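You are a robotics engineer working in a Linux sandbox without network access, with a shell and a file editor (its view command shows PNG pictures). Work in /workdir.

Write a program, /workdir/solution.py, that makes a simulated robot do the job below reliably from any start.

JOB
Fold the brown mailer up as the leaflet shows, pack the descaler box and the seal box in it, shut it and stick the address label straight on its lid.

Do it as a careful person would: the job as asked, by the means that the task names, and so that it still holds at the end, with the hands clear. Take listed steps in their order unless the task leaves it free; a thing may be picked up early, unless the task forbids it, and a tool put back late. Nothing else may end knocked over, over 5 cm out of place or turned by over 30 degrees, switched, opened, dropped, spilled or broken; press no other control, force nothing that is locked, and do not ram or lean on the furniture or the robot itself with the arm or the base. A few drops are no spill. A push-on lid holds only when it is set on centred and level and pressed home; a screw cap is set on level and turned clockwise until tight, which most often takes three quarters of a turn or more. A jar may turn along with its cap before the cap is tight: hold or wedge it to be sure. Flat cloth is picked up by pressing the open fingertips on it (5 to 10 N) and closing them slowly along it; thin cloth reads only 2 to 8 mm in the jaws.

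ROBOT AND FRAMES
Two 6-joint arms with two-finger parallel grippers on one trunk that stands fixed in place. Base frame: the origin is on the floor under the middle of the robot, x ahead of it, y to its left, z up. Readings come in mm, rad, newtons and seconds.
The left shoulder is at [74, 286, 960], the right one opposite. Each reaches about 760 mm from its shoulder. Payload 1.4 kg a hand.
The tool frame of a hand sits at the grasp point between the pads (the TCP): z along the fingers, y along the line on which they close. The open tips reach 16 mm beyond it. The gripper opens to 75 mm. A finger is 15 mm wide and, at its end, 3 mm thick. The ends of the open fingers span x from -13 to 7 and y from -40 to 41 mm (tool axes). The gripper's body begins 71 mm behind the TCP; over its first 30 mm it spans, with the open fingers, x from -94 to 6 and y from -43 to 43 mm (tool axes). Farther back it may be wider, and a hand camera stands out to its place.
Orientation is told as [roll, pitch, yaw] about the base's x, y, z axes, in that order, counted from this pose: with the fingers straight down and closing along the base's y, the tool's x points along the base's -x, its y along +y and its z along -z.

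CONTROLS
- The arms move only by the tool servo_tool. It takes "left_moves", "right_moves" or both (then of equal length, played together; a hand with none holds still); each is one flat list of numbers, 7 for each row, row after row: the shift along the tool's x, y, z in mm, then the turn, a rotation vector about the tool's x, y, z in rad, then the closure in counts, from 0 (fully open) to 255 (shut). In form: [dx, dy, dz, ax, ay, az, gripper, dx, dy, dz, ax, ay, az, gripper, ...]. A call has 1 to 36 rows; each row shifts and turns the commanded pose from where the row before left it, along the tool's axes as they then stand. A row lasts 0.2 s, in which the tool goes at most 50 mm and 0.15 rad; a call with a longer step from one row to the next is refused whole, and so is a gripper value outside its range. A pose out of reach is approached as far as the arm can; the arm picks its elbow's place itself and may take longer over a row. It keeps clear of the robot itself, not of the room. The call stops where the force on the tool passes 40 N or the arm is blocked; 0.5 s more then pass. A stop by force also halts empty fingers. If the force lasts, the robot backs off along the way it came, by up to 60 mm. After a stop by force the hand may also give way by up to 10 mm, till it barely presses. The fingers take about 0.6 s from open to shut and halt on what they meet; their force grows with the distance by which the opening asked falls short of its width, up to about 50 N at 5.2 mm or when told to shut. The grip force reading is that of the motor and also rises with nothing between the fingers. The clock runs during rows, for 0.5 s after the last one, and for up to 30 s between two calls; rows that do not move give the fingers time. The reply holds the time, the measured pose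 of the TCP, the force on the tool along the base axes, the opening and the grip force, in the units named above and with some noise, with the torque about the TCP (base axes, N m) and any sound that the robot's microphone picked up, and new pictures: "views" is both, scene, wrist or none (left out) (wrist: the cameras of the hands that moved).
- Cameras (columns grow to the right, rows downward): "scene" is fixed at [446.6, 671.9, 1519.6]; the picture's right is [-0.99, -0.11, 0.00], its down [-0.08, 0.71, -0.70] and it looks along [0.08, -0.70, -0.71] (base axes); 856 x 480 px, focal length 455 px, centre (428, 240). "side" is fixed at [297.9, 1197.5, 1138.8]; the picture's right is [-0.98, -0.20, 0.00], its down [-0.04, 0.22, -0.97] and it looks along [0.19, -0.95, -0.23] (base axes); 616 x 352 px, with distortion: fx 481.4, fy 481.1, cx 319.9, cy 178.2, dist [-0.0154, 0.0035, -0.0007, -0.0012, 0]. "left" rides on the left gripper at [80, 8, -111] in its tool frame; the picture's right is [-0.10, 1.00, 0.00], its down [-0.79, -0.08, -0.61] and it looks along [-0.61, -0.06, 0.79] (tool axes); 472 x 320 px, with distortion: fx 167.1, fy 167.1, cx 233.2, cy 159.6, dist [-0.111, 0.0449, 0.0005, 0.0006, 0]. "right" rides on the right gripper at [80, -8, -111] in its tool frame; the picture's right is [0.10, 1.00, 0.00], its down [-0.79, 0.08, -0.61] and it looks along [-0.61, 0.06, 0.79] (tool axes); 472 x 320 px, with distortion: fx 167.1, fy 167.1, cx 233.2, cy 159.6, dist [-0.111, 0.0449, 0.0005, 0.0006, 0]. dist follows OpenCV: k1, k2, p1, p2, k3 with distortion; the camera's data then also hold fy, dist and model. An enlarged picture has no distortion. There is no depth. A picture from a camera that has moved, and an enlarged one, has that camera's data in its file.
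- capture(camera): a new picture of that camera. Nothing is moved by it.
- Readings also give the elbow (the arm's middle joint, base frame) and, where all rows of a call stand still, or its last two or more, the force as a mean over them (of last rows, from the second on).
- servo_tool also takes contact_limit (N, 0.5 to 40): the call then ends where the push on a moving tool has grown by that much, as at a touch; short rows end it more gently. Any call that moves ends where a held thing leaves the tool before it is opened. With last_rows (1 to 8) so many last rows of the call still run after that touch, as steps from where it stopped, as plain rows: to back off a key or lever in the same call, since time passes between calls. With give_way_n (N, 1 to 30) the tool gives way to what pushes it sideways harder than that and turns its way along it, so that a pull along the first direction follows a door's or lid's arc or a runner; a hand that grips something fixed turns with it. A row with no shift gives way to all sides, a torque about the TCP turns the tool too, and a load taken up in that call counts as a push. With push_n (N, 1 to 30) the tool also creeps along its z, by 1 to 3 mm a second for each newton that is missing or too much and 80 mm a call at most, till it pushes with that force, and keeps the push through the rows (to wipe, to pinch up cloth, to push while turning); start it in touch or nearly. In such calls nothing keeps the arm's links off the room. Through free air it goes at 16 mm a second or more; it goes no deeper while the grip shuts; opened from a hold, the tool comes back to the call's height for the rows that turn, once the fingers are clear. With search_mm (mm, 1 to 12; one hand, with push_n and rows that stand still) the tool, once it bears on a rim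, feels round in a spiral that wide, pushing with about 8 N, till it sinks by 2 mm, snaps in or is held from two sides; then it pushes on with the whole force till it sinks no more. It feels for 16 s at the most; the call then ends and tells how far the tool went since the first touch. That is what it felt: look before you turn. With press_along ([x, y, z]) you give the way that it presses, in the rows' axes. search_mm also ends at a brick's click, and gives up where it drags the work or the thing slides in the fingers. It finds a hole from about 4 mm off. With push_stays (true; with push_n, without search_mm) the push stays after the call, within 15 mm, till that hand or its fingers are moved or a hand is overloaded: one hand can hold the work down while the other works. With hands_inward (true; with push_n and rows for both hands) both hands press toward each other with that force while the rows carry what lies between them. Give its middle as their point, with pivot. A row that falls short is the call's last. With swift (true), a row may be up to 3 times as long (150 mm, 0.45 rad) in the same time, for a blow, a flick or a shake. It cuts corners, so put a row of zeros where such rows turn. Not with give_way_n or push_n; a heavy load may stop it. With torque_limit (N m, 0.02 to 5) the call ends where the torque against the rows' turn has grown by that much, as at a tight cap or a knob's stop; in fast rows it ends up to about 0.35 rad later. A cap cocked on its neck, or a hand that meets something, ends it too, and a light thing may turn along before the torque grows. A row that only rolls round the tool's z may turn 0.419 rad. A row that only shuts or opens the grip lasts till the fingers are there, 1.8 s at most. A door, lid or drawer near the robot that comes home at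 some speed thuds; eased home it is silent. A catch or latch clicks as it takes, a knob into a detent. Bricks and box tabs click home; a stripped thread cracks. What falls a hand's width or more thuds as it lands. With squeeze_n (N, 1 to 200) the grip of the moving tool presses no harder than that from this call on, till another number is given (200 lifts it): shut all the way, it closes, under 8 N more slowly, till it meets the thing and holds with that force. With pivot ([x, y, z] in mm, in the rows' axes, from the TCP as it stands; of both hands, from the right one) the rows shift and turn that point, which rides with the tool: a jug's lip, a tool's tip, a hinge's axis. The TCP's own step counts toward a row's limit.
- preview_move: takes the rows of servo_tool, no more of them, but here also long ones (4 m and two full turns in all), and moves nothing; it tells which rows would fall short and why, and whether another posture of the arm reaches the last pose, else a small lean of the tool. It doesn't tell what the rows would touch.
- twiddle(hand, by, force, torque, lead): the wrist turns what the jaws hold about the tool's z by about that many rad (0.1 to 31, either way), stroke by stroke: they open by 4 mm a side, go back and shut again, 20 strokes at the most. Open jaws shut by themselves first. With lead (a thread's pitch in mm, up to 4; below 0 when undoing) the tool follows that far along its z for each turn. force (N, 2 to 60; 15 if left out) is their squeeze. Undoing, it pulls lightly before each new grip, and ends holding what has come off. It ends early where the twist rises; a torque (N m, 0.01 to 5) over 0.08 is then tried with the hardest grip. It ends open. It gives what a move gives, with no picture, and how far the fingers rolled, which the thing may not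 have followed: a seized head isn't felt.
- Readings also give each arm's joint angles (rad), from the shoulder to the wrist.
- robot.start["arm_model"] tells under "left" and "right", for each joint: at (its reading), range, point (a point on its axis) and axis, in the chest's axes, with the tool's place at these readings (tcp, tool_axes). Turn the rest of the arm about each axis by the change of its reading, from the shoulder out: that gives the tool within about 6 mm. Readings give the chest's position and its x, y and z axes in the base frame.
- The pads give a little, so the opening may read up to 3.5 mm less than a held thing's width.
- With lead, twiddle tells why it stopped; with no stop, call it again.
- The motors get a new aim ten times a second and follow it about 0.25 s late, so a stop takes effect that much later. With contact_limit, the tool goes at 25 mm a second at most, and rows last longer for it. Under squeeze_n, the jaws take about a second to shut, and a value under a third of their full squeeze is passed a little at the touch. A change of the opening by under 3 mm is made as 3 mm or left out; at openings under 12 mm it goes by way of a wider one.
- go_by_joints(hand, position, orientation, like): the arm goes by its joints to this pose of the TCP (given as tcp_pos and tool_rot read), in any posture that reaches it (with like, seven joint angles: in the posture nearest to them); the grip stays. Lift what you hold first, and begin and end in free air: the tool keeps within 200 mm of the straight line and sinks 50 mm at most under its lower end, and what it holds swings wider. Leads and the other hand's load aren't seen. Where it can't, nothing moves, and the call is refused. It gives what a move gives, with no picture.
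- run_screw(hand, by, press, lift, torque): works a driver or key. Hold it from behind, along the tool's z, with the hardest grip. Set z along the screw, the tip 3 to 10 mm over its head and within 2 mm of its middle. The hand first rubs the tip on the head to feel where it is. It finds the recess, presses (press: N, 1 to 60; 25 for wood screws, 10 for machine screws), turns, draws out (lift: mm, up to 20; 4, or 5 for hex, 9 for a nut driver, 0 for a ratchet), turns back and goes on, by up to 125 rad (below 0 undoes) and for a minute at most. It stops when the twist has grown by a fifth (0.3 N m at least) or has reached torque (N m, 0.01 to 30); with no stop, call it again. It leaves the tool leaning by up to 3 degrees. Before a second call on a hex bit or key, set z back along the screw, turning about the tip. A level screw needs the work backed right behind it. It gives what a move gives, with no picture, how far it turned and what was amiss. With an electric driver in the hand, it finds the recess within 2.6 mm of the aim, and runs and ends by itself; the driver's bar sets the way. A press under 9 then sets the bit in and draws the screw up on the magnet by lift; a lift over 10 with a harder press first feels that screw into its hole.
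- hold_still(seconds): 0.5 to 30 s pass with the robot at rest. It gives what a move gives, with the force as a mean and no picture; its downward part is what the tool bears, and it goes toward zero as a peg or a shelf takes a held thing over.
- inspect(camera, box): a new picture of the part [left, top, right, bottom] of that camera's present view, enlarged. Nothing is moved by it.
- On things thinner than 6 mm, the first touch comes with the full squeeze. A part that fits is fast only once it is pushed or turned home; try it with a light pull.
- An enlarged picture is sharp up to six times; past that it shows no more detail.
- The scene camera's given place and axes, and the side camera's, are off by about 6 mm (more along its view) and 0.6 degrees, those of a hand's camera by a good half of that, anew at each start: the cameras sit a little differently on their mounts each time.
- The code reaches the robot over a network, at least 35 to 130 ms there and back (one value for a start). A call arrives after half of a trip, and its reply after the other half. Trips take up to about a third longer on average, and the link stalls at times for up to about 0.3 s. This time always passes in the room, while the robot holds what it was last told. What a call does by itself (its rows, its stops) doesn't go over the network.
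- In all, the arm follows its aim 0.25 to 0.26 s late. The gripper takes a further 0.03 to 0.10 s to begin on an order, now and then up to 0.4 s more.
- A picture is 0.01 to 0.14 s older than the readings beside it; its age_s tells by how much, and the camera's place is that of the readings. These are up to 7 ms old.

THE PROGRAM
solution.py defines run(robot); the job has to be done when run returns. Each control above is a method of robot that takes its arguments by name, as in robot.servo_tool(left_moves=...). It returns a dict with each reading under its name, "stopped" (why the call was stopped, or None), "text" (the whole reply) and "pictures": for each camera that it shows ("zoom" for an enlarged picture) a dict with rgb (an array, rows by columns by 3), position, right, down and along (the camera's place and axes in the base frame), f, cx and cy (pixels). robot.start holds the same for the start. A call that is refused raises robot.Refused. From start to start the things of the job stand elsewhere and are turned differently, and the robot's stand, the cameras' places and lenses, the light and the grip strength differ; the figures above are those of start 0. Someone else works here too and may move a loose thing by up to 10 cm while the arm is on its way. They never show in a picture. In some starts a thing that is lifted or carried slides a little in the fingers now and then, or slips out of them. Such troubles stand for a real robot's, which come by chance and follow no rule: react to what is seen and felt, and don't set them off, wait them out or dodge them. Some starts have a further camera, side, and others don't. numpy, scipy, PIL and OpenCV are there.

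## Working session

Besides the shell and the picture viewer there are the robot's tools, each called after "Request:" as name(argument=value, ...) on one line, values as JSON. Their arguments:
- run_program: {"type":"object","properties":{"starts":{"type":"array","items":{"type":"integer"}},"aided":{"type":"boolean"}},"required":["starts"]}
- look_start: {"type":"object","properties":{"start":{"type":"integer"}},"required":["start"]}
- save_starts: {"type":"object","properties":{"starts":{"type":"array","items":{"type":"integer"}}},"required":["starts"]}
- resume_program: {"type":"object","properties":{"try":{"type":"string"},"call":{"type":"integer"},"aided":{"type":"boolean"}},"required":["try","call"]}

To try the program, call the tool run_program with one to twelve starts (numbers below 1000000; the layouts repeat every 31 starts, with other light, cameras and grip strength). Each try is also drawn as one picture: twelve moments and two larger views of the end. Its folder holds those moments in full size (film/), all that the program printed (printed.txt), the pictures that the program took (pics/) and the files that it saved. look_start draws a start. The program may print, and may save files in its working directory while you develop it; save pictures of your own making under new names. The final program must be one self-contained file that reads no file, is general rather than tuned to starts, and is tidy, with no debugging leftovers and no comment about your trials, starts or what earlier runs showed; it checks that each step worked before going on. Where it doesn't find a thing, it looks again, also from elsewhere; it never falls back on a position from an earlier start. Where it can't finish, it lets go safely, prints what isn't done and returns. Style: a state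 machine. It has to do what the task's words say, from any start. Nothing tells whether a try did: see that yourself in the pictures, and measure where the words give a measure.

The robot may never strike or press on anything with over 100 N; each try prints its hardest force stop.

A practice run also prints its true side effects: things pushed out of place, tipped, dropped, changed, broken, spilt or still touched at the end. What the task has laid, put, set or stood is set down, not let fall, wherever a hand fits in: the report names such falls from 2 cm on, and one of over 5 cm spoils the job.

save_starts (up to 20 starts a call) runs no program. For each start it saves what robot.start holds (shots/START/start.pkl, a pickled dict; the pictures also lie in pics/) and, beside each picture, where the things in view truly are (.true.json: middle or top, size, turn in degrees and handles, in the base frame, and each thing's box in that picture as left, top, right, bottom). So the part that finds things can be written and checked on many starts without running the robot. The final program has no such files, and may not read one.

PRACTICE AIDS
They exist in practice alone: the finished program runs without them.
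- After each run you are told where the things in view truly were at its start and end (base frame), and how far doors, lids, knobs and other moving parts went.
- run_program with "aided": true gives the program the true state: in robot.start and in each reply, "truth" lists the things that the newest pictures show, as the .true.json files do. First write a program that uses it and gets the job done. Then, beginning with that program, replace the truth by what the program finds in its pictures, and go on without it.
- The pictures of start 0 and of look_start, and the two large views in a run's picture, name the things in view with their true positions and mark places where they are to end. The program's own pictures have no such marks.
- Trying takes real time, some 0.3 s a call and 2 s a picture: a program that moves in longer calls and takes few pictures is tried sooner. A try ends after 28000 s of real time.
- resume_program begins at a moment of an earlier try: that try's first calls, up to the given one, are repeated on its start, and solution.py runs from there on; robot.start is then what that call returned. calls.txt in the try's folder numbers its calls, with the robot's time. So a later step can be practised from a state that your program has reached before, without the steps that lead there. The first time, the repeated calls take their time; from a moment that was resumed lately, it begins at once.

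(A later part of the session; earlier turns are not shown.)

```bash
cd /workdir && ls && wc -l src/*.py && cat src/geometry.py src/arms.py
```

```text
layouts.json
mock.py
mont.py
old
pics
plot.py
rect.py
runs
shots
solution.py
src
start0
state_a.pkl
state_b.pkl
t_vis.py
truepose.json
  287 src/arms.py
  221 src/cameras.py
   64 src/dev.py
   65 src/geometry.py
  119 src/job.py
   66 src/mailer.py
  162 src/seeing.py
  984 total
import cv2
import numpy as np
from scipy.ndimage import gaussian_filter1d, map_coordinates
from scipy.optimize import least_squares
from scipy.spatial.transform import Rotation

# ---------------------------------------------------------------- geometry (mm, N; degrees where named so)

TABLE = 740.0
X, Y, Z = np.eye(3)


def vec(*values):
    return np.array(values, float)


def unit(v):
    return np.asarray(v, float) / np.linalg.norm(v)


def rotation(vector):
    return cv2.Rodrigues(np.array(vector, float))[0]


def rotation_vector(matrix):
    return Rotation.from_matrix(matrix).as_rotvec()


def about(axis, degrees):
    return rotation(unit(axis) * np.radians(degrees))


def polar(degrees):
    return np.cos(np.radians(degrees)), np.sin(np.radians(degrees))


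def wrap(degrees, period=360.0):
    return (degrees + period / 2) % period - period / 2


def tool_axes(fingers, flat_side):
    """Axes of a hand whose fingers point one way and whose flat (camera) side faces another."""
    z = unit(fingers)
    x = unit(flat_side - z * (z @ flat_side))
    return np.column_stack([x, np.cross(z, x), z])


class Frame:
    """A place on the table: an origin, turned about the vertical by yaw degrees."""

    def __init__(self, x, y, yaw, z=TABLE):
        self.origin, self.yaw, self.axes = vec(x, y, z), float(yaw), about(Z, yaw)

    def __call__(self, *point):
        return self.origin + np.asarray(point if len(point) == 3 else point[0], float) @ self.axes.T

    def local(self, point):
        return (point - self.origin) @ self.axes

    def moved(self, dx, dy, turn):
        return Frame(self.origin[0] + dx, self.origin[1] + dy, self.yaw + turn, self.origin[2])


class Trouble(Exception):
    """A step did not go as it should."""
from geometry import *

# ---------------------------------------------------------------- the arms

SHOULDER = {"left": vec(60, 300, 960), "right": vec(60, -300, 960)}
UPPER_ARM, FOREARM, WRIST, HAND, HAND_OFFSET, ELBOW_BEND = 264.0, 252.3, 74.0, 166.5, 43.3, 0.2402
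JOINT_LOW = vec(-2.583, -1.536, 0.49, -1.536, 0.035, -2.059)
JOINT_HIGH = vec(2.583, 2.059, 3.054, 1.536, 3.107, 2.059)
SERVO_GIVE = 1e-3 / vec(80, 80, 80, 10, 10, 10)  # rad per N mm, seen in the readings
LINK_GIVE = 1e-3 * np.radians([0.05, 0.03, 0.02, 0.55, 0.8, 0.6])  # rad per N mm, not seen in them
JOINT_PLAY = np.radians([0.12, 0.03, 0, 0, 0.03, 0.05])
OPEN = 75.0
TIP = vec(0, 0, 16)


def arm_points(side, q):
    """Tool position and axes, and the shoulder, elbow and two wrist points, at these joint angles."""
    out = vec(np.cos(q[0]), np.sin(q[0]), 0)
    across = vec(-out[1], out[0], 0)

    def link(angle):
        return np.sin(angle) * out + np.cos(angle) * Z

    pitch = q[1] + q[2] + q[3]
    shoulder = SHOULDER[side] + 20 * out
    elbow = shoulder + UPPER_ARM * link(q[1])
    wrist = elbow + FOREARM * link(q[1] + q[2] - ELBOW_BEND)
    knuckle = wrist + WRIST * link(pitch)
    z = link(pitch) * np.sin(q[4]) - across * np.cos(q[4])
    y0 = link(pitch) * np.cos(q[4]) + across * np.sin(q[4])
    x0 = link(pitch + np.pi / 2)
    x, y = x0 * np.cos(q[5]) + y0 * np.sin(q[5]), y0 * np.cos(q[5]) - x0 * np.sin(q[5])
    return knuckle + HAND * z + HAND_OFFSET * x, np.array([x, y, z]).T, (shoulder, elbow, wrist, knuckle)


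def arm_joints(side, position, axes):
    """Joint angles that put the tool there; a pose too far away gives a straight elbow."""
    x, z = axes[:, 0], axes[:, 2]
    knuckle = position - HAND * z - HAND_OFFSET * x - SHOULDER[side]
    heading = np.arctan2(knuckle[1], knuckle[0])
    out = vec(np.cos(heading), np.sin(heading), 0)
    across = vec(-out[1], out[0], 0)
    pitch = np.arctan2(z @ out, z[2]) % (2 * np.pi)
    swing = np.arccos(np.clip(-z @ across, -1, 1))
    r, h = knuckle @ out - 20 - WRIST * np.sin(pitch), knuckle[2] - WRIST * np.cos(pitch)
    elbow = np.arccos(np.clip((r * r + h * h - UPPER_ARM**2 - FOREARM**2) / (2 * UPPER_ARM * FOREARM), -1, 1))
    lift = np.arctan2(r, h) - np.arctan2(FOREARM * np.sin(elbow), UPPER_ARM + FOREARM * np.cos(elbow))
    x0 = np.cos(pitch) * out - np.sin(pitch) * Z
    y0 = (np.sin(pitch) * out + np.cos(pitch) * Z) * np.cos(swing) + across * np.sin(swing)
    return vec(heading, lift, elbow + ELBOW_BEND, pitch - lift - elbow - ELBOW_BEND, swing, np.arctan2(x @ y0, x @ x0))


def joint_room(q):
    return min((q - JOINT_LOW).min(), (JOINT_HIGH - q).min())


def jacobian(side, q, at):
    """Motion (shift over turn) of a point of the tool for each joint."""
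    position, axes, (shoulder, elbow, wrist, knuckle) = arm_points(side, q)
    across = vec(-np.sin(q[0]), np.cos(q[0]), 0)
    spin = np.array([Z, across, across, across, np.cross(knuckle - wrist, across) / WRIST, axes[:, 2]])
    levers = position + axes @ at - np.array([SHOULDER[side], shoulder, elbow, wrist, knuckle, knuckle])
    return np.vstack([np.cross(spin, levers).T, spin.T])


def sag(side, q):
    """How far the hand's weight bends the wrist."""
    return LINK_GIVE * vec(0, 0, 0, 1, 1, 0) * jacobian(side, q, vec(-30, 0, -120))[2] * -8.8


def arm_spheres(side, q, gap):
    """Rows of x, y, z, radius that cover an arm."""
    position, axes, (shoulder, elbow, wrist, knuckle) = arm_points(side, q)
    back = np.cross(knuckle - wrist, vec(-np.sin(q[0]), np.cos(q[0]), 0)) / WRIST
    rods = [(shoulder, elbow, 42, 7), (elbow, wrist, 40, 8), (wrist, knuckle, 34, 3),
            (knuckle + 25 * back, knuckle + 60 * back, 32, 2), (wrist + 25 * back, wrist + 55 * back, 28, 2)]
    hand = [((-43, 0, -180), (-43, 0, -100), 30, 4), ((0, 0, -118), (70, 0, -118), 12, 4), ((87, 0, -118),) * 2 + (22, 1)]
    hand += [((-82, y, -78), (-8, y, -78), 17, 4) for y in (-28, 0, 28)]
    for s in (-1, 1):
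        y = s * gap / 2
        hand += [((-88, y + s * 13, -58), (-6, y + s * 13, -58), 15, 5), ((-50, y + s * 9, -40), (-4, y + s * 9, -36), 12, 3),
                 ((-22, y + s * 6, -16), (-2, y + s * 6, -16), 10, 2), ((-6, y + s * 3, -2), (0, y + s, 10), 8, 2)]
    rods += [(position + axes @ a, position + axes @ b, r, n) for a, b, r, n in hand]
    return np.vstack([np.c_[np.linspace(a, b, n), np.full(n, r)] for a, b, r, n in rods])


def gap_between(a, b):
    return (np.linalg.norm(a[:, None, :3] - b[None, :, :3], axis=2) - a[:, None, 3] - b[None, :, 3]).min()


def gap_to_trunk(spheres):
    s = spheres[5:]
    return (np.hypot(np.maximum(s[:, 0] - 178, 0), np.maximum(abs(s[:, 2] - 850) - 50, 0)) - s[:, 3]).min()


class Goal:
    """Where a point of the tool is to be, how the tool is turned, its opening, and the force it exerts there."""

    def __init__(self, point, axes, gap=0.0, at=TIP, force=(0, 0, 0)):
        self.point, self.axes, self.gap = np.array(point, float), axes, float(gap)
        self.at, self.force = np.array(at, float), np.array(force, float)

    @property
    def position(self):
        return self.point - self.axes @ self.at

    def but(self, **changes):
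        return Goal(**{**vars(self), **changes})

    def shifted(self, shift, **changes):
        return self.but(point=self.point + shift, **changes)

    def held_at(self, at):
        return self.but(point=self.position + self.axes @ at, at=at)

    def turned(self, centre, turn, **changes):
        return self.but(point=centre + turn @ (self.point - centre), axes=turn @ self.axes, **changes)

    def toward(self, other, t):
        start = self.held_at(other.at)
        return other.but(point=start.point + t * (other.point - start.point), force=start.force + t * (other.force - start.force),
                         axes=start.axes @ rotation(t * rotation_vector(start.axes.T @ other.axes)))


class Arm:
    """One arm: its readings, its present aim, and how its true pose differs from the read one."""

    def __init__(self, side, reply):
        self.side = side
        self.errors = np.zeros(17)  # joint zeros, shift and tilt of the shoulder, shift and turn of the camera
        self.read(reply)
        self.resync()

    def read(self, reply):
        axes = Rotation.from_euler("xyz", reply[self.side + "_tool_rot"]).as_matrix() * [-1, 1, -1]
        self.joints = arm_joints(self.side, vec(*reply[self.side + "_tcp_pos"]), axes)
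        self.gap = reply[self.side + "_finger_gap"]

    def resync(self):
        self.aim, self.trim = self.joints.copy(), np.zeros(6)
        self.goal = Goal(*self.pose(), gap=getattr(self, "goal", self).gap, at=np.zeros(3))

    def bent(self, joints):
        strain = self.aim - joints
        return joints + sag(self.side, joints) - strain * LINK_GIVE / SERVO_GIVE - JOINT_PLAY * np.tanh(strain / 0.003)

    def pose_at(self, bent, errors):
        position, axes, _ = arm_points(self.side, bent + errors[:6])
        tilt, base = rotation([*errors[9:11], 0]), SHOULDER[self.side]
        return base + errors[6:9] + tilt @ (position - base), tilt @ axes

    def pose(self):
        return self.pose_at(self.bent(self.joints), self.errors)

    def point(self, at=TIP):
        position, axes = self.pose()
        return position + axes @ at

    def joints_for(self, goal):
        tilt, base = rotation([*self.errors[9:11], 0]), SHOULDER[self.side]
        q = arm_joints(self.side, base + (goal.position - base - self.errors[6:9]) @ tilt, tilt.T @ goal.axes) - self.errors[:6]
        return q - sag(self.side, q)

    def aim_for(self, goal):
        q = self.joints_for(goal)
        return q + (SERVO_GIVE + LINK_GIVE) * (goal.force @ jacobian(self.side, q, goal.at)[:3]) + self.trim

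    def goal_at(self, joints, **rest):
        return Goal(*self.pose_at(joints + sag(self.side, joints), self.errors), at=np.zeros(3), **rest)

    def reaches(self, goal, room=0.05):
        return joint_room(self.joints_for(goal)) > room

    def push(self):
        """The force that the tool exerts, reckoned from how far the joints stay behind their aim."""
        weight = 1 / vec(1, 1.5, 1.5, 0.25, 0.15, 0.15)
        lever = jacobian(self.side, self.joints, self.goal.at)[:3].T
        return np.linalg.lstsq(lever * weight[:, None], (self.aim - self.joints) / SERVO_GIVE * weight, rcond=None)[0]

    def miss(self, pressed=()):
        """Shift and turn from the true pose to the goal, without the shift along the directions pressed."""
        position, axes = self.pose()
        shift = self.goal.point - position - axes @ self.goal.at
        for direction in pressed:
            shift -= unit(direction) * (shift @ unit(direction))
        return np.r_[shift, rotation_vector(self.goal.axes @ axes.T)]

    def correct(self, pressed=(), gain=1.0):
        change = np.linalg.solve(jacobian(self.side, self.joints, self.goal.at), self.miss(pressed))
        limit = vec(0.04, 0.04, 0.05, 0.15, 0.15, 0.1)
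        self.trim = np.clip(self.trim + gain * change, -limit, limit)


class Hands:
    """Moves both arms, in true coordinates."""

    def __init__(self, robot):
        self.robot, self.heard = robot, ""
        self.arms = {side: Arm(side, robot.start) for side in SHOULDER}

    def __getitem__(self, side):
        return self.arms[side]

    def take(self, reply):
        for arm in self.arms.values():
            arm.read(reply)
        self.heard += reply["text"]
        return reply

    def move(self, speed=150.0, turn=35.0, dwell=0, options=None, **paths):
        """Each hand named goes straight from goal to goal; speed in mm and turn in degrees a second."""
        paths = {side: path if isinstance(path, list) else [path] for side, path in paths.items()}
        steps = {side: [] for side in paths}
        last = {side: self[side].goal for side in paths}
        for k in range(max(map(len, paths.values()))):
            goals = {side: path[min(k, len(path) - 1)] for side, path in paths.items()}
            seconds = 0.01
            for side, goal in goals.items():
                a, b = (arm_points(side, self[side].aim_for(g)) for g in (last[side], goal))
                seconds = max(seconds, np.linalg.norm(a[0] - b[0]) / speed,
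                              np.degrees(np.linalg.norm(rotation_vector(a[1].T @ b[1]))) / turn)
            count = int(np.ceil(seconds / 0.2))
            for side, goal in goals.items():
                steps[side] += [last[side].toward(goal, (i + 1) / count) for i in range(count)]
            last = goals
        self.play({side: goals + goals[-1:] * dwell for side, goals in steps.items()}, options or {})

    def play(self, steps, options):
        rows = []
        aims = {side: self[side].aim for side in steps}
        for goals in (dict(zip(steps, row)) for row in zip(*steps.values())):
            targets = {side: self[side].aim_for(goal) for side, goal in goals.items()}
            legs = {}
            for side in steps:
                if joint_room(targets[side]) < 0:
                    raise Trouble(f"the {side} hand cannot reach {goals[side].point.round()}")
                (p0, r0, _), (p1, r1, _) = arm_points(side, aims[side]), arm_points(side, targets[side])
                legs[side] = (p1 - p0) @ r0, rotation_vector(r0.T @ r1)
            count = int(max(max(np.linalg.norm(shift) / 49, np.linalg.norm(turn) / 0.148) for shift, turn in legs.values())) + 1
            for i in range(count):
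                rows.append({side: ([*(shift @ rotation(turn * i / count) / count), *(turn / count),
                                     round(255 * (1 - np.clip(goals[side].gap / OPEN, 0, 1)))],
                                    aims[side] + (targets[side] - aims[side]) * (i + 1) / count, goals[side])
                             for side, (shift, turn) in legs.items()})
                rows[-1]["whole"] = i == count - 1
            aims = targets
        while rows:
            size = max(i for i, row in enumerate(rows[:36]) if row["whole"]) + 1
            batch, rows = rows[:size], rows[size:]
            moves = {side + "_moves": [float(v) for row in batch for v in row[side][0]] for side in steps}
            reply = self.take(self.robot.servo_tool(views="none", **moves, **options))
            for side in steps:
                _, self[side].aim, self[side].goal = batch[-1][side]
            short = [key for key in reply if "out of reach" in key]
            if reply["stopped"] or short:
                for side in steps:
                    self[side].resync()
                raise Trouble(f"a move was cut short: {reply['stopped'] or reply[short[0]]}")

    def swing(self, **goals):
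        """Through free air, by way of the joints."""
        paths = {}
        for side, goal in goals.items():
            arm = self[side]
            arm.trim = np.zeros(6)
            start, end = arm.joints_for(arm.goal), arm.joints_for(goal)
            paths[side] = [arm.goal_at(start + (end - start) * t, gap=goal.gap) for t in (0.2, 0.4, 0.6, 0.8)] + [goal]
        self.move(speed=240, turn=42, **paths)

    def settle(self, side, pressed=(), within=0.7, tries=4):
        """Corrects the aim until the hand is at its goal, other than along the directions it presses."""
        arm = self[side]
        for _ in range(tries):
            miss = arm.miss(pressed)
            if np.linalg.norm(miss[:3]) < within and np.linalg.norm(miss[3:]) < 0.02:
                break
            arm.correct(pressed)
            self.move(dwell=1, **{side: arm.goal})

    def track(self, side, goals, pressed=(), speed=60.0):
        """Follows the goals one by one, correcting the aim on the way."""
        for goal in goals:
            self.move(speed=speed, **{side: goal})
            self[side].correct(pressed(goal) if callable(pressed) else pressed, gain=0.6)

    def wait(self, seconds=0.5):
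        self.take(self.robot.hold_still(seconds=seconds))
```

```bash
cd /workdir && cat src/mailer.py src/job.py src/dev.py solution.py
```

```text
from geometry import *

# ---------------------------------------------------------------- the mailer
# Its own axes: u to its right, v toward its lid, from the middle of its floor.

CARD = 3.0
WALL = 63.0
HALF_DEPTH, HALF_WIDTH, EAR_HINGE, WING_HINGE = 61.5, 98.3, 94.8, 87.0
LID_HINGE, FLAP_HINGE, FLAP_EDGE, SIDE_EDGE = 124.4, 244.6, 303.0, 230.3
SIGN = {"left": -1, "right": 1}


def symmetric(half):
    return half + [(-u, v) for u, v in half[::-1]]


def panel_table():
    """name: (parent, a point of the hinge, the way in which the panel lies from it, corners)"""
    ear = [(EAR_HINGE, 64.5), (149, 64.5), (153, 68.5), (153, 106), (129, 120), (EAR_HINGE, 122)]
    wing = [(WING_HINGE, 128), (100, 131), (115, 140), (130, 158), (142, 178), (142, 220), (WING_HINGE, 238)]
    panels = {
        "floor": (None, (0, 0), Y, symmetric([(HALF_WIDTH, -HALF_DEPTH), (HALF_WIDTH, HALF_DEPTH)])),
        "front": ("floor", (0, -HALF_DEPTH), -Y, symmetric([(95, -LID_HINGE), (95, -HALF_DEPTH)])),
        "back": ("floor", (0, HALF_DEPTH), Y, symmetric([(95, HALF_DEPTH), (95, LID_HINGE)])),
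        "lid": ("back", (0, LID_HINGE), Y, symmetric([(88, LID_HINGE), (88, FLAP_HINGE)])),
        "flap": ("lid", (0, FLAP_HINGE), Y, symmetric([(83, FLAP_HINGE), (83, 283), (77, 297), (63, FLAP_EDGE)])),
    }
    for side, s in SIGN.items():
        for name, parent, hinge, corners in (
                ("front ear", "front", EAR_HINGE, [(u, -v) for u, v in ear[::-1]]),
                ("back ear", "back", EAR_HINGE, ear),
                ("wing", "lid", WING_HINGE, wing),
                ("outer", "floor", HALF_WIDTH, [(HALF_WIDTH, -63), (161.4, -63), (161.4, 63), (HALF_WIDTH, 63)]),
                ("rim", f"{side} outer", 161.4, [(161.4, -59), (168.2, -59), (168.2, 59), (161.4, 59)]),
                ("inner", f"{side} rim", 168.2, [(168.2, -59), (230, -56), (230, 56), (168.2, 59)])):
            panels[f"{side} {name}"] = parent, (s * hinge, 0), s * X, [(s * u, v) for u, v in corners[::s]]
    return panels


PANELS = panel_table()


def panel_poses(angles):
    """For each panel the turn and shift that take its points from the flat blank to the folded mailer."""
    poses = {}
    for name, (parent, hinge, outward, _) in PANELS.items():
        turn, shift = poses.get(parent, (np.eye(3), np.zeros(3)))
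        fold, pivot = about(np.cross(outward, Z), angles.get(name, 0.0)), vec(*hinge, CARD / 2)
        poses[name] = turn @ fold, shift + turn @ (pivot - fold @ pivot)
    return poses


def blank_outline(step=3.0):
    """Points on the flat blank's upper edge, and the way along the edge (card on the left) at each."""
    lines = [[(11, -124.4), (95, -124.4)], [(95, -122), (129, -120), (153, -106), (153, -68.5)],
             [(168.2, -59), (230, -56), (230, -48)], [(230, -17), (230, 17)], [(230, 48), (230, 56), (168.2, 59)],
             [(153, 68.5), (153, 106), (129, 120), (105, 121.4)], [(115, 140), (130, 158), (142, 178), (142, 220), (90, 237)],
             [(83, 247), (83, 283), (77, 297), (63, 303), (0, 303)]]
    points, ways = [], []
    for line in lines + [[(-u, v) for u, v in line[::-1]] for line in lines]:
        for a, b in zip(line, line[1:]):
            a, b = vec(*a, CARD), vec(*b, CARD)
            count = max(1, int(np.linalg.norm(b - a) / step))
            points += [a + (b - a) * (i + 0.5) / count for i in range(count)]
            ways += [unit(b - a)] * count
    return np.array(points), np.array(ways)
from seeing import *

# ---------------------------------------------------------------- the job

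PARKED = {"left": Goal((250, 560, 900), tool_axes(-Z, -X - Y), OPEN), "right": Goal((250, -440, 930), tool_axes(-Z, -X + 0.5 * Y), OPEN)}
TURNING_SPOT = vec(400, 305, TABLE)
WALL_SPOT = Frame(420, 210, 10)


def upright(side, point, closing):
    """Axes of a hand that points down and closes along a direction, with the wrist turned the lesser way."""
    flat_side = np.cross(Z, closing)
    return tool_axes(-Z, flat_side * np.sign(flat_side @ (SHOULDER[side] - point)))


class Job:
    def __init__(self, robot):
        self.hands = Hands(robot)
        self.eyes = Eyes(self.hands)
        self.mailer = None

    def park(self, *sides):
        self.hands.swing(**{side: PARKED[side] for side in sides})

    def find_blank(self):
        self.park("left", "right")
        place, score = find_blank(self.eyes.scene_view().camera)
        if score < 0.45:
            raise Trouble("the flat mailer was not found")
        self.mailer = Mailer(place)

    def drag(self, pivot, stations, force=8.0):
        """The left hand presses on the card with both open fingers at a point of it, and takes it from place to place."""
        hands, place = self.hands, self.mailer.place
        middle = (place.yaw + stations[-1].yaw) / 2
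        flat_side = about(Z, place.yaw - middle) @ -X
        closing = max((place.axes[:, 0], place.axes[:, 1]), key=lambda way: -abs(way @ flat_side))
        flat_side = np.cross(Z, closing) * np.sign(np.cross(Z, closing) @ flat_side)
        held = place.axes.T @ tool_axes(-Z, flat_side)
        goal = Goal(place(*pivot, CARD), place.axes @ held, OPEN)
        hands.swing(left=goal.shifted(70 * Z))
        hands.move(speed=80, left=[goal.shifted(8 * Z), goal.but(force=-force * Z)])
        for station in stations:
            hands.move(speed=80, turn=20, left=Goal(station(*pivot, CARD), station.axes @ held, OPEN, force=-force * Z))
        hands.settle("left", pressed=[Z], within=2)
        goal = hands["left"].goal.but(force=(0, 0, 0))
        hands.move(speed=80, left=[goal, goal.shifted(70 * Z)])
        self.mailer.place = stations[-1]

    def position_blank(self):
        place, pivot = self.mailer.place, (0, 80)
        stations = [Frame(*(TURNING_SPOT - about(Z, yaw) @ vec(*pivot, 0))[:2], yaw) for yaw in np.linspace(place.yaw, WALL_SPOT.yaw, 4)]
        self.drag(pivot, stations + [WALL_SPOT])
        self.park("left")

    def calibration_goals(self, side, count):
        """Postures, as unlike each other as can be, from which the hand's camera sees the blank."""
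        arm, place, choices = self.hands[side], self.mailer.place, []
        dice = np.random.default_rng(0)
        while len(choices) < 150:
            point = place(dice.uniform(-170, 130), dice.uniform(-170, 200), dice.uniform(45, 130))
            axes = rotation(vec(dice.uniform(-0.9, 0.9), dice.uniform(-0.8, 0.3), 0)) @ about(Z, dice.uniform(-150, 150)) @ tool_axes(-Z, -X)
            goal = Goal(point, axes, OPEN)
            eye, look = goal.position + axes @ CAMERA_PLACE[side], axes @ CAMERA_AXES[side][:, 2]
            if look[2] > -0.55 or np.linalg.norm(eye + look * (TABLE - eye[2]) / look[2] - place(0, 50, 0)) > 150:
                continue
            joints = arm.joints_for(goal)
            spheres = arm_spheres(side, joints, OPEN)
            floor = TABLE + np.where(spheres[:, 1] < 90, 115, 35)
            if joint_room(joints) > 0.15 and gap_to_trunk(spheres) > 30 and (spheres[:, 2] - spheres[:, 3] > floor).all():
                choices.append((joints, goal))
        weight = vec(2, 1.5, 1, 1, 1.3, 0.5)
        chosen = [min(choices, key=lambda choice: abs(choice[0][4] - np.pi / 2) + abs(choice[0][5]))]
        while len(chosen) < count:
            chosen.append(max(choices, key=lambda choice: min(np.linalg.norm((choice[0] - c[0]) * weight) for c in chosen)))
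        return [chosen[0][1]] + [goal for _, goal in sorted(chosen[1:], key=lambda choice: choice[0][5])]

    def calibrate(self):
        hands, eyes = self.hands, self.eyes
        scene = eyes.scene_view(self.mailer.place(0, 70, 0), 330)
        in_scene, score = find_blank(scene.camera)
        place, sightings, mounts = in_scene, [], {}
        self.mailer = Mailer(place)
        for side in SIGN:
            arm, shots = hands[side], []
            goals = self.calibration_goals(side, 11)
            hands.swing(**{side: goals[0].shifted(40 * Z)})
            for goal in goals:
                hands.swing(**{side: goal})
                hands.wait()
                camera = eyes.picture(side)
                shots.append((camera, joints_of_picture(arm, camera)))
            hands.swing(**{side: goals[0].shifted(40 * Z)})
            self.park(side)
            brightest = shots[0][0].placed(np.zeros(3), np.eye(3))
            brightest.image = np.percentile([camera.image for camera, _ in shots], 75, axis=0)
            mounts[side] = fit_mount(side, brightest)
            if mounts[side] is None:
                raise Trouble(f"the {side} hand's fingers were not seen")
            hidden = hand_mask(in_hand(brightest, side, mounts[side]), OPEN)
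            for camera, joints in shots:
                pivot = arm.pose_at(joints, arm.errors)[0]
                found = locate_camera(true_camera(arm, camera, joints, arm.errors), place, hidden, pivot)
                if found:
                    seen = found[0].placed(place.local(found[0].position), place.axes.T @ found[0].axes)
                    sightings.append((side, joints, place.local(pivot), seen, found[1]))
                    place, misses = fit_arms(hands, sightings, mounts, place)
            if sum(sighting[0] == side for sighting in sightings) < 7 or np.median(misses) > 2.5:
                raise Trouble(f"the {side} arm could not be measured against the blank")
        self.misses = misses
        pivot = in_scene.origin
        rough = np.r_[place.origin - pivot, 0, 0, np.radians(place.yaw - in_scene.yaw)]
        points, ways = blank_outline()
        moved = scene.camera.moved(rough, pivot)
        fit = fit_camera(moved, scene.warmth, place(points), ways @ place.axes.T, place.origin,
                         vec(3, 3, 10, 0.012, 0.012, 0.005), (6, 4, 3, 2), scene.hidden)
        true, given = moved.moved(fit[0], place.origin), eyes.scene
        eyes.scene_error = np.r_[true.position - given.position, rotation_vector(true.axes @ scene.camera.axes.T @ rotation(eyes.scene_error[0][3:]))], given.position
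        self.mailer = Mailer(place)
"""experiment helpers: a spying robot, checkpoints for resume, dry runs"""
import pickle,glob,os,sys,traceback,json
from job import *
np.set_printoptions(precision=1,suppress=True,linewidth=200)
SHORT={'front wall':'F','back wall':'B','right front ear':'rfe','left front ear':'lfe','right back ear':'rbe','left back ear':'lbe','right outer wall':'RO','left outer wall':'LO','right wall top':'RT','left wall top':'LT','right inner wall':'RI','left inner wall':'LI','lid':'LID','right lid wing':'rw','left lid wing':'lw'}
KNOWN={'stopped','text','time_s','pictures','truth','chest position','chest axes'}
class Spy:
    def __init__(s,robot): s.robot=robot;s.start=robot.start;s.n=0;s.truth=robot.start.get('truth');s.Refused=robot.Refused;s.last=robot.start;s.log=[]
    def __getattr__(s,name):
        def call(**k):
            r=getattr(s.robot,name)(**k);s.n+=1
            if r.get('truth'): s.truth=r['truth']
            if 'left_tcp_pos' in r:
                s.last=r;extra={k:v for k,v in r.items() if k not in KNOWN and not k.startswith(('left_','right_')) and 'joints allow' not in k}
                if extra: print('   #%d extra'%s.n,extra)
            s.log.append((s.n,name,s.angles(),r.get('time_s')))
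            return r
        return call
    def things(s):
        t=s.truth;t=t['things'] if isinstance(t,dict) else t
        return {x['name']:x for x in t or []}
    def angles(s):
        th=s.things();m=th.get('brown mailer',{})
        return '%s y%d%s '%(','.join(str(int(v)) for v in m.get('centre',[])),m.get('yaw',0),' t%d'%m['tilt'] if m.get('tilt') else '')+' '.join('%s=%d'%(SHORT.get(n[13:],n[13:]),t['now']) for n,t in sorted(th.items()) if 'now' in t and abs(t['now'])>=1)
class Dev(Job):
    dry=False
    def __init__(s,robot):
        s.spy=Spy(robot);Job.__init__(s,s.spy)
    def show(s,tag,*sides):
        o='#%d %s'%(s.spy.n,tag);f=lambda v:','.join('%.0f'%x for x in v)
        for h in sides:
            a=s.hands[h];M=s.mailer.place.axes if s.mailer else np.eye(3);o+=' |%s e%s F%s'%(h[0],f(-a.miss()[:3]@M),f(a.push()@M))+(' g%.1f'%a.gap if abs(a.gap-a.goal.gap)>1.5 else '')
        print(o,'|',s.spy.angles())
    def seen(s,tag=''):
        m=s.mailer;print('   seen',tag,m.place.origin[:2],'%.1f'%m.place.yaw,' '.join('%s=%.0f'%(''.join(w[0] for w in n.split()) if ' ' in n else n,a) for n,a in m.angles.items() if abs(a)>=1))
    def checkpoint(s,name):
        if s.dry: return
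        st={k:v for k,v in vars(s).items() if k not in('spy','hands','eyes')}
        pickle.dump((s.spy.n,st,s.hands.arms,{k:v for k,v in vars(s.eyes).items() if k not in('hands','robot')}),open('cp_%s.pkl'%name,'wb'));print('checkpoint',name,'call',s.spy.n)
    def restore(s,run,name):
        s.spy.n,st,s.hands.arms,ey=pickle.load(open(glob.glob('/workdir/runs/%s*/cp_%s.pkl'%(run,name))[0],'rb'));vars(s).update(st);vars(s.eyes).update(ey)
        if s.dry: s.spy.robot.set(s.hands.arms)
    def snap(s,cam='scene',centre=None,half=220):
        if s.dry: return
        if cam in SIGN: return s.eyes.picture(cam)
        c=Camera(s.spy.start['pictures'][cam]) if cam in s.spy.start.get('pictures',{}) else s.cams[cam]
        P=s.mailer.place(0,0,50) if centre is None else centre;x,y=c.project(P);h=half/((P-c.position)@c.axes[:,2])*c.focal[0];H,W=c.image.shape[:2]
        s.spy.inspect(camera=cam,box=[int(max(0,x-h*1.3)),int(max(0,y-h)),int(min(W,x+h*1.3)),int(min(H,y+h))])
    def overlay(s,views,name):
        for i,v in enumerate(views):
            im=np.ascontiguousarray(np.uint8(v.camera.image[...,::-1]));k=2 if im.shape[1]<500 else 1;im=cv2.resize(im,None,fx=k,fy=k)
            for p in v.camera.project(s.mailer.edges()[0][::2]): cv2.circle(im,tuple(int(x) for x in np.clip((p+.5)*k,-9,5000)),0,(0,0,255),-1)
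            cv2.imwrite('ov_%04d_%s%d.png'%(s.spy.n,name,i),im)
def experiment(f):
    def run(robot):
        d=Dev(robot);d.dry=getattr(robot,'dry',False) is True
        d.cams={k:Camera(v) for k,v in robot.start.get('pictures',{}).items() if k in('scene','side')}
        try: f(d)
        except Trouble as e:
            print('TROUBLE',e,[l.strip()[-60:] for l in traceback.format_exc().split('\n') if 'File' in l][1:-2])
            d.show('trouble','left','right');d.snap()
        finally:
            if not d.dry: pickle.dump(d.spy.log,open('log.pkl','wb'))
    return run
import sys; sys.path.insert(0,'/workdir/src')
from dev import *
@experiment
def run(d):
    d.find_blank();d.seen();d.show('found')
    d.position_blank();d.snap();d.show('dragged')
    d.calibrate();d.seen();print(d.misses)
    for a in d.hands.arms.values(): print(a.errors*np.r_[[57.3]*6,1,1,1,57,57,1,1,1,57,57,57])
    v=d.eyes.scene_view(d.mailer.place(0,70,0));d.overlay([v],'s');m,q,_=fit_mailer([v],d.mailer,{});print(m.place.origin,m.place.yaw,q)
    d.checkpoint('cal')
```

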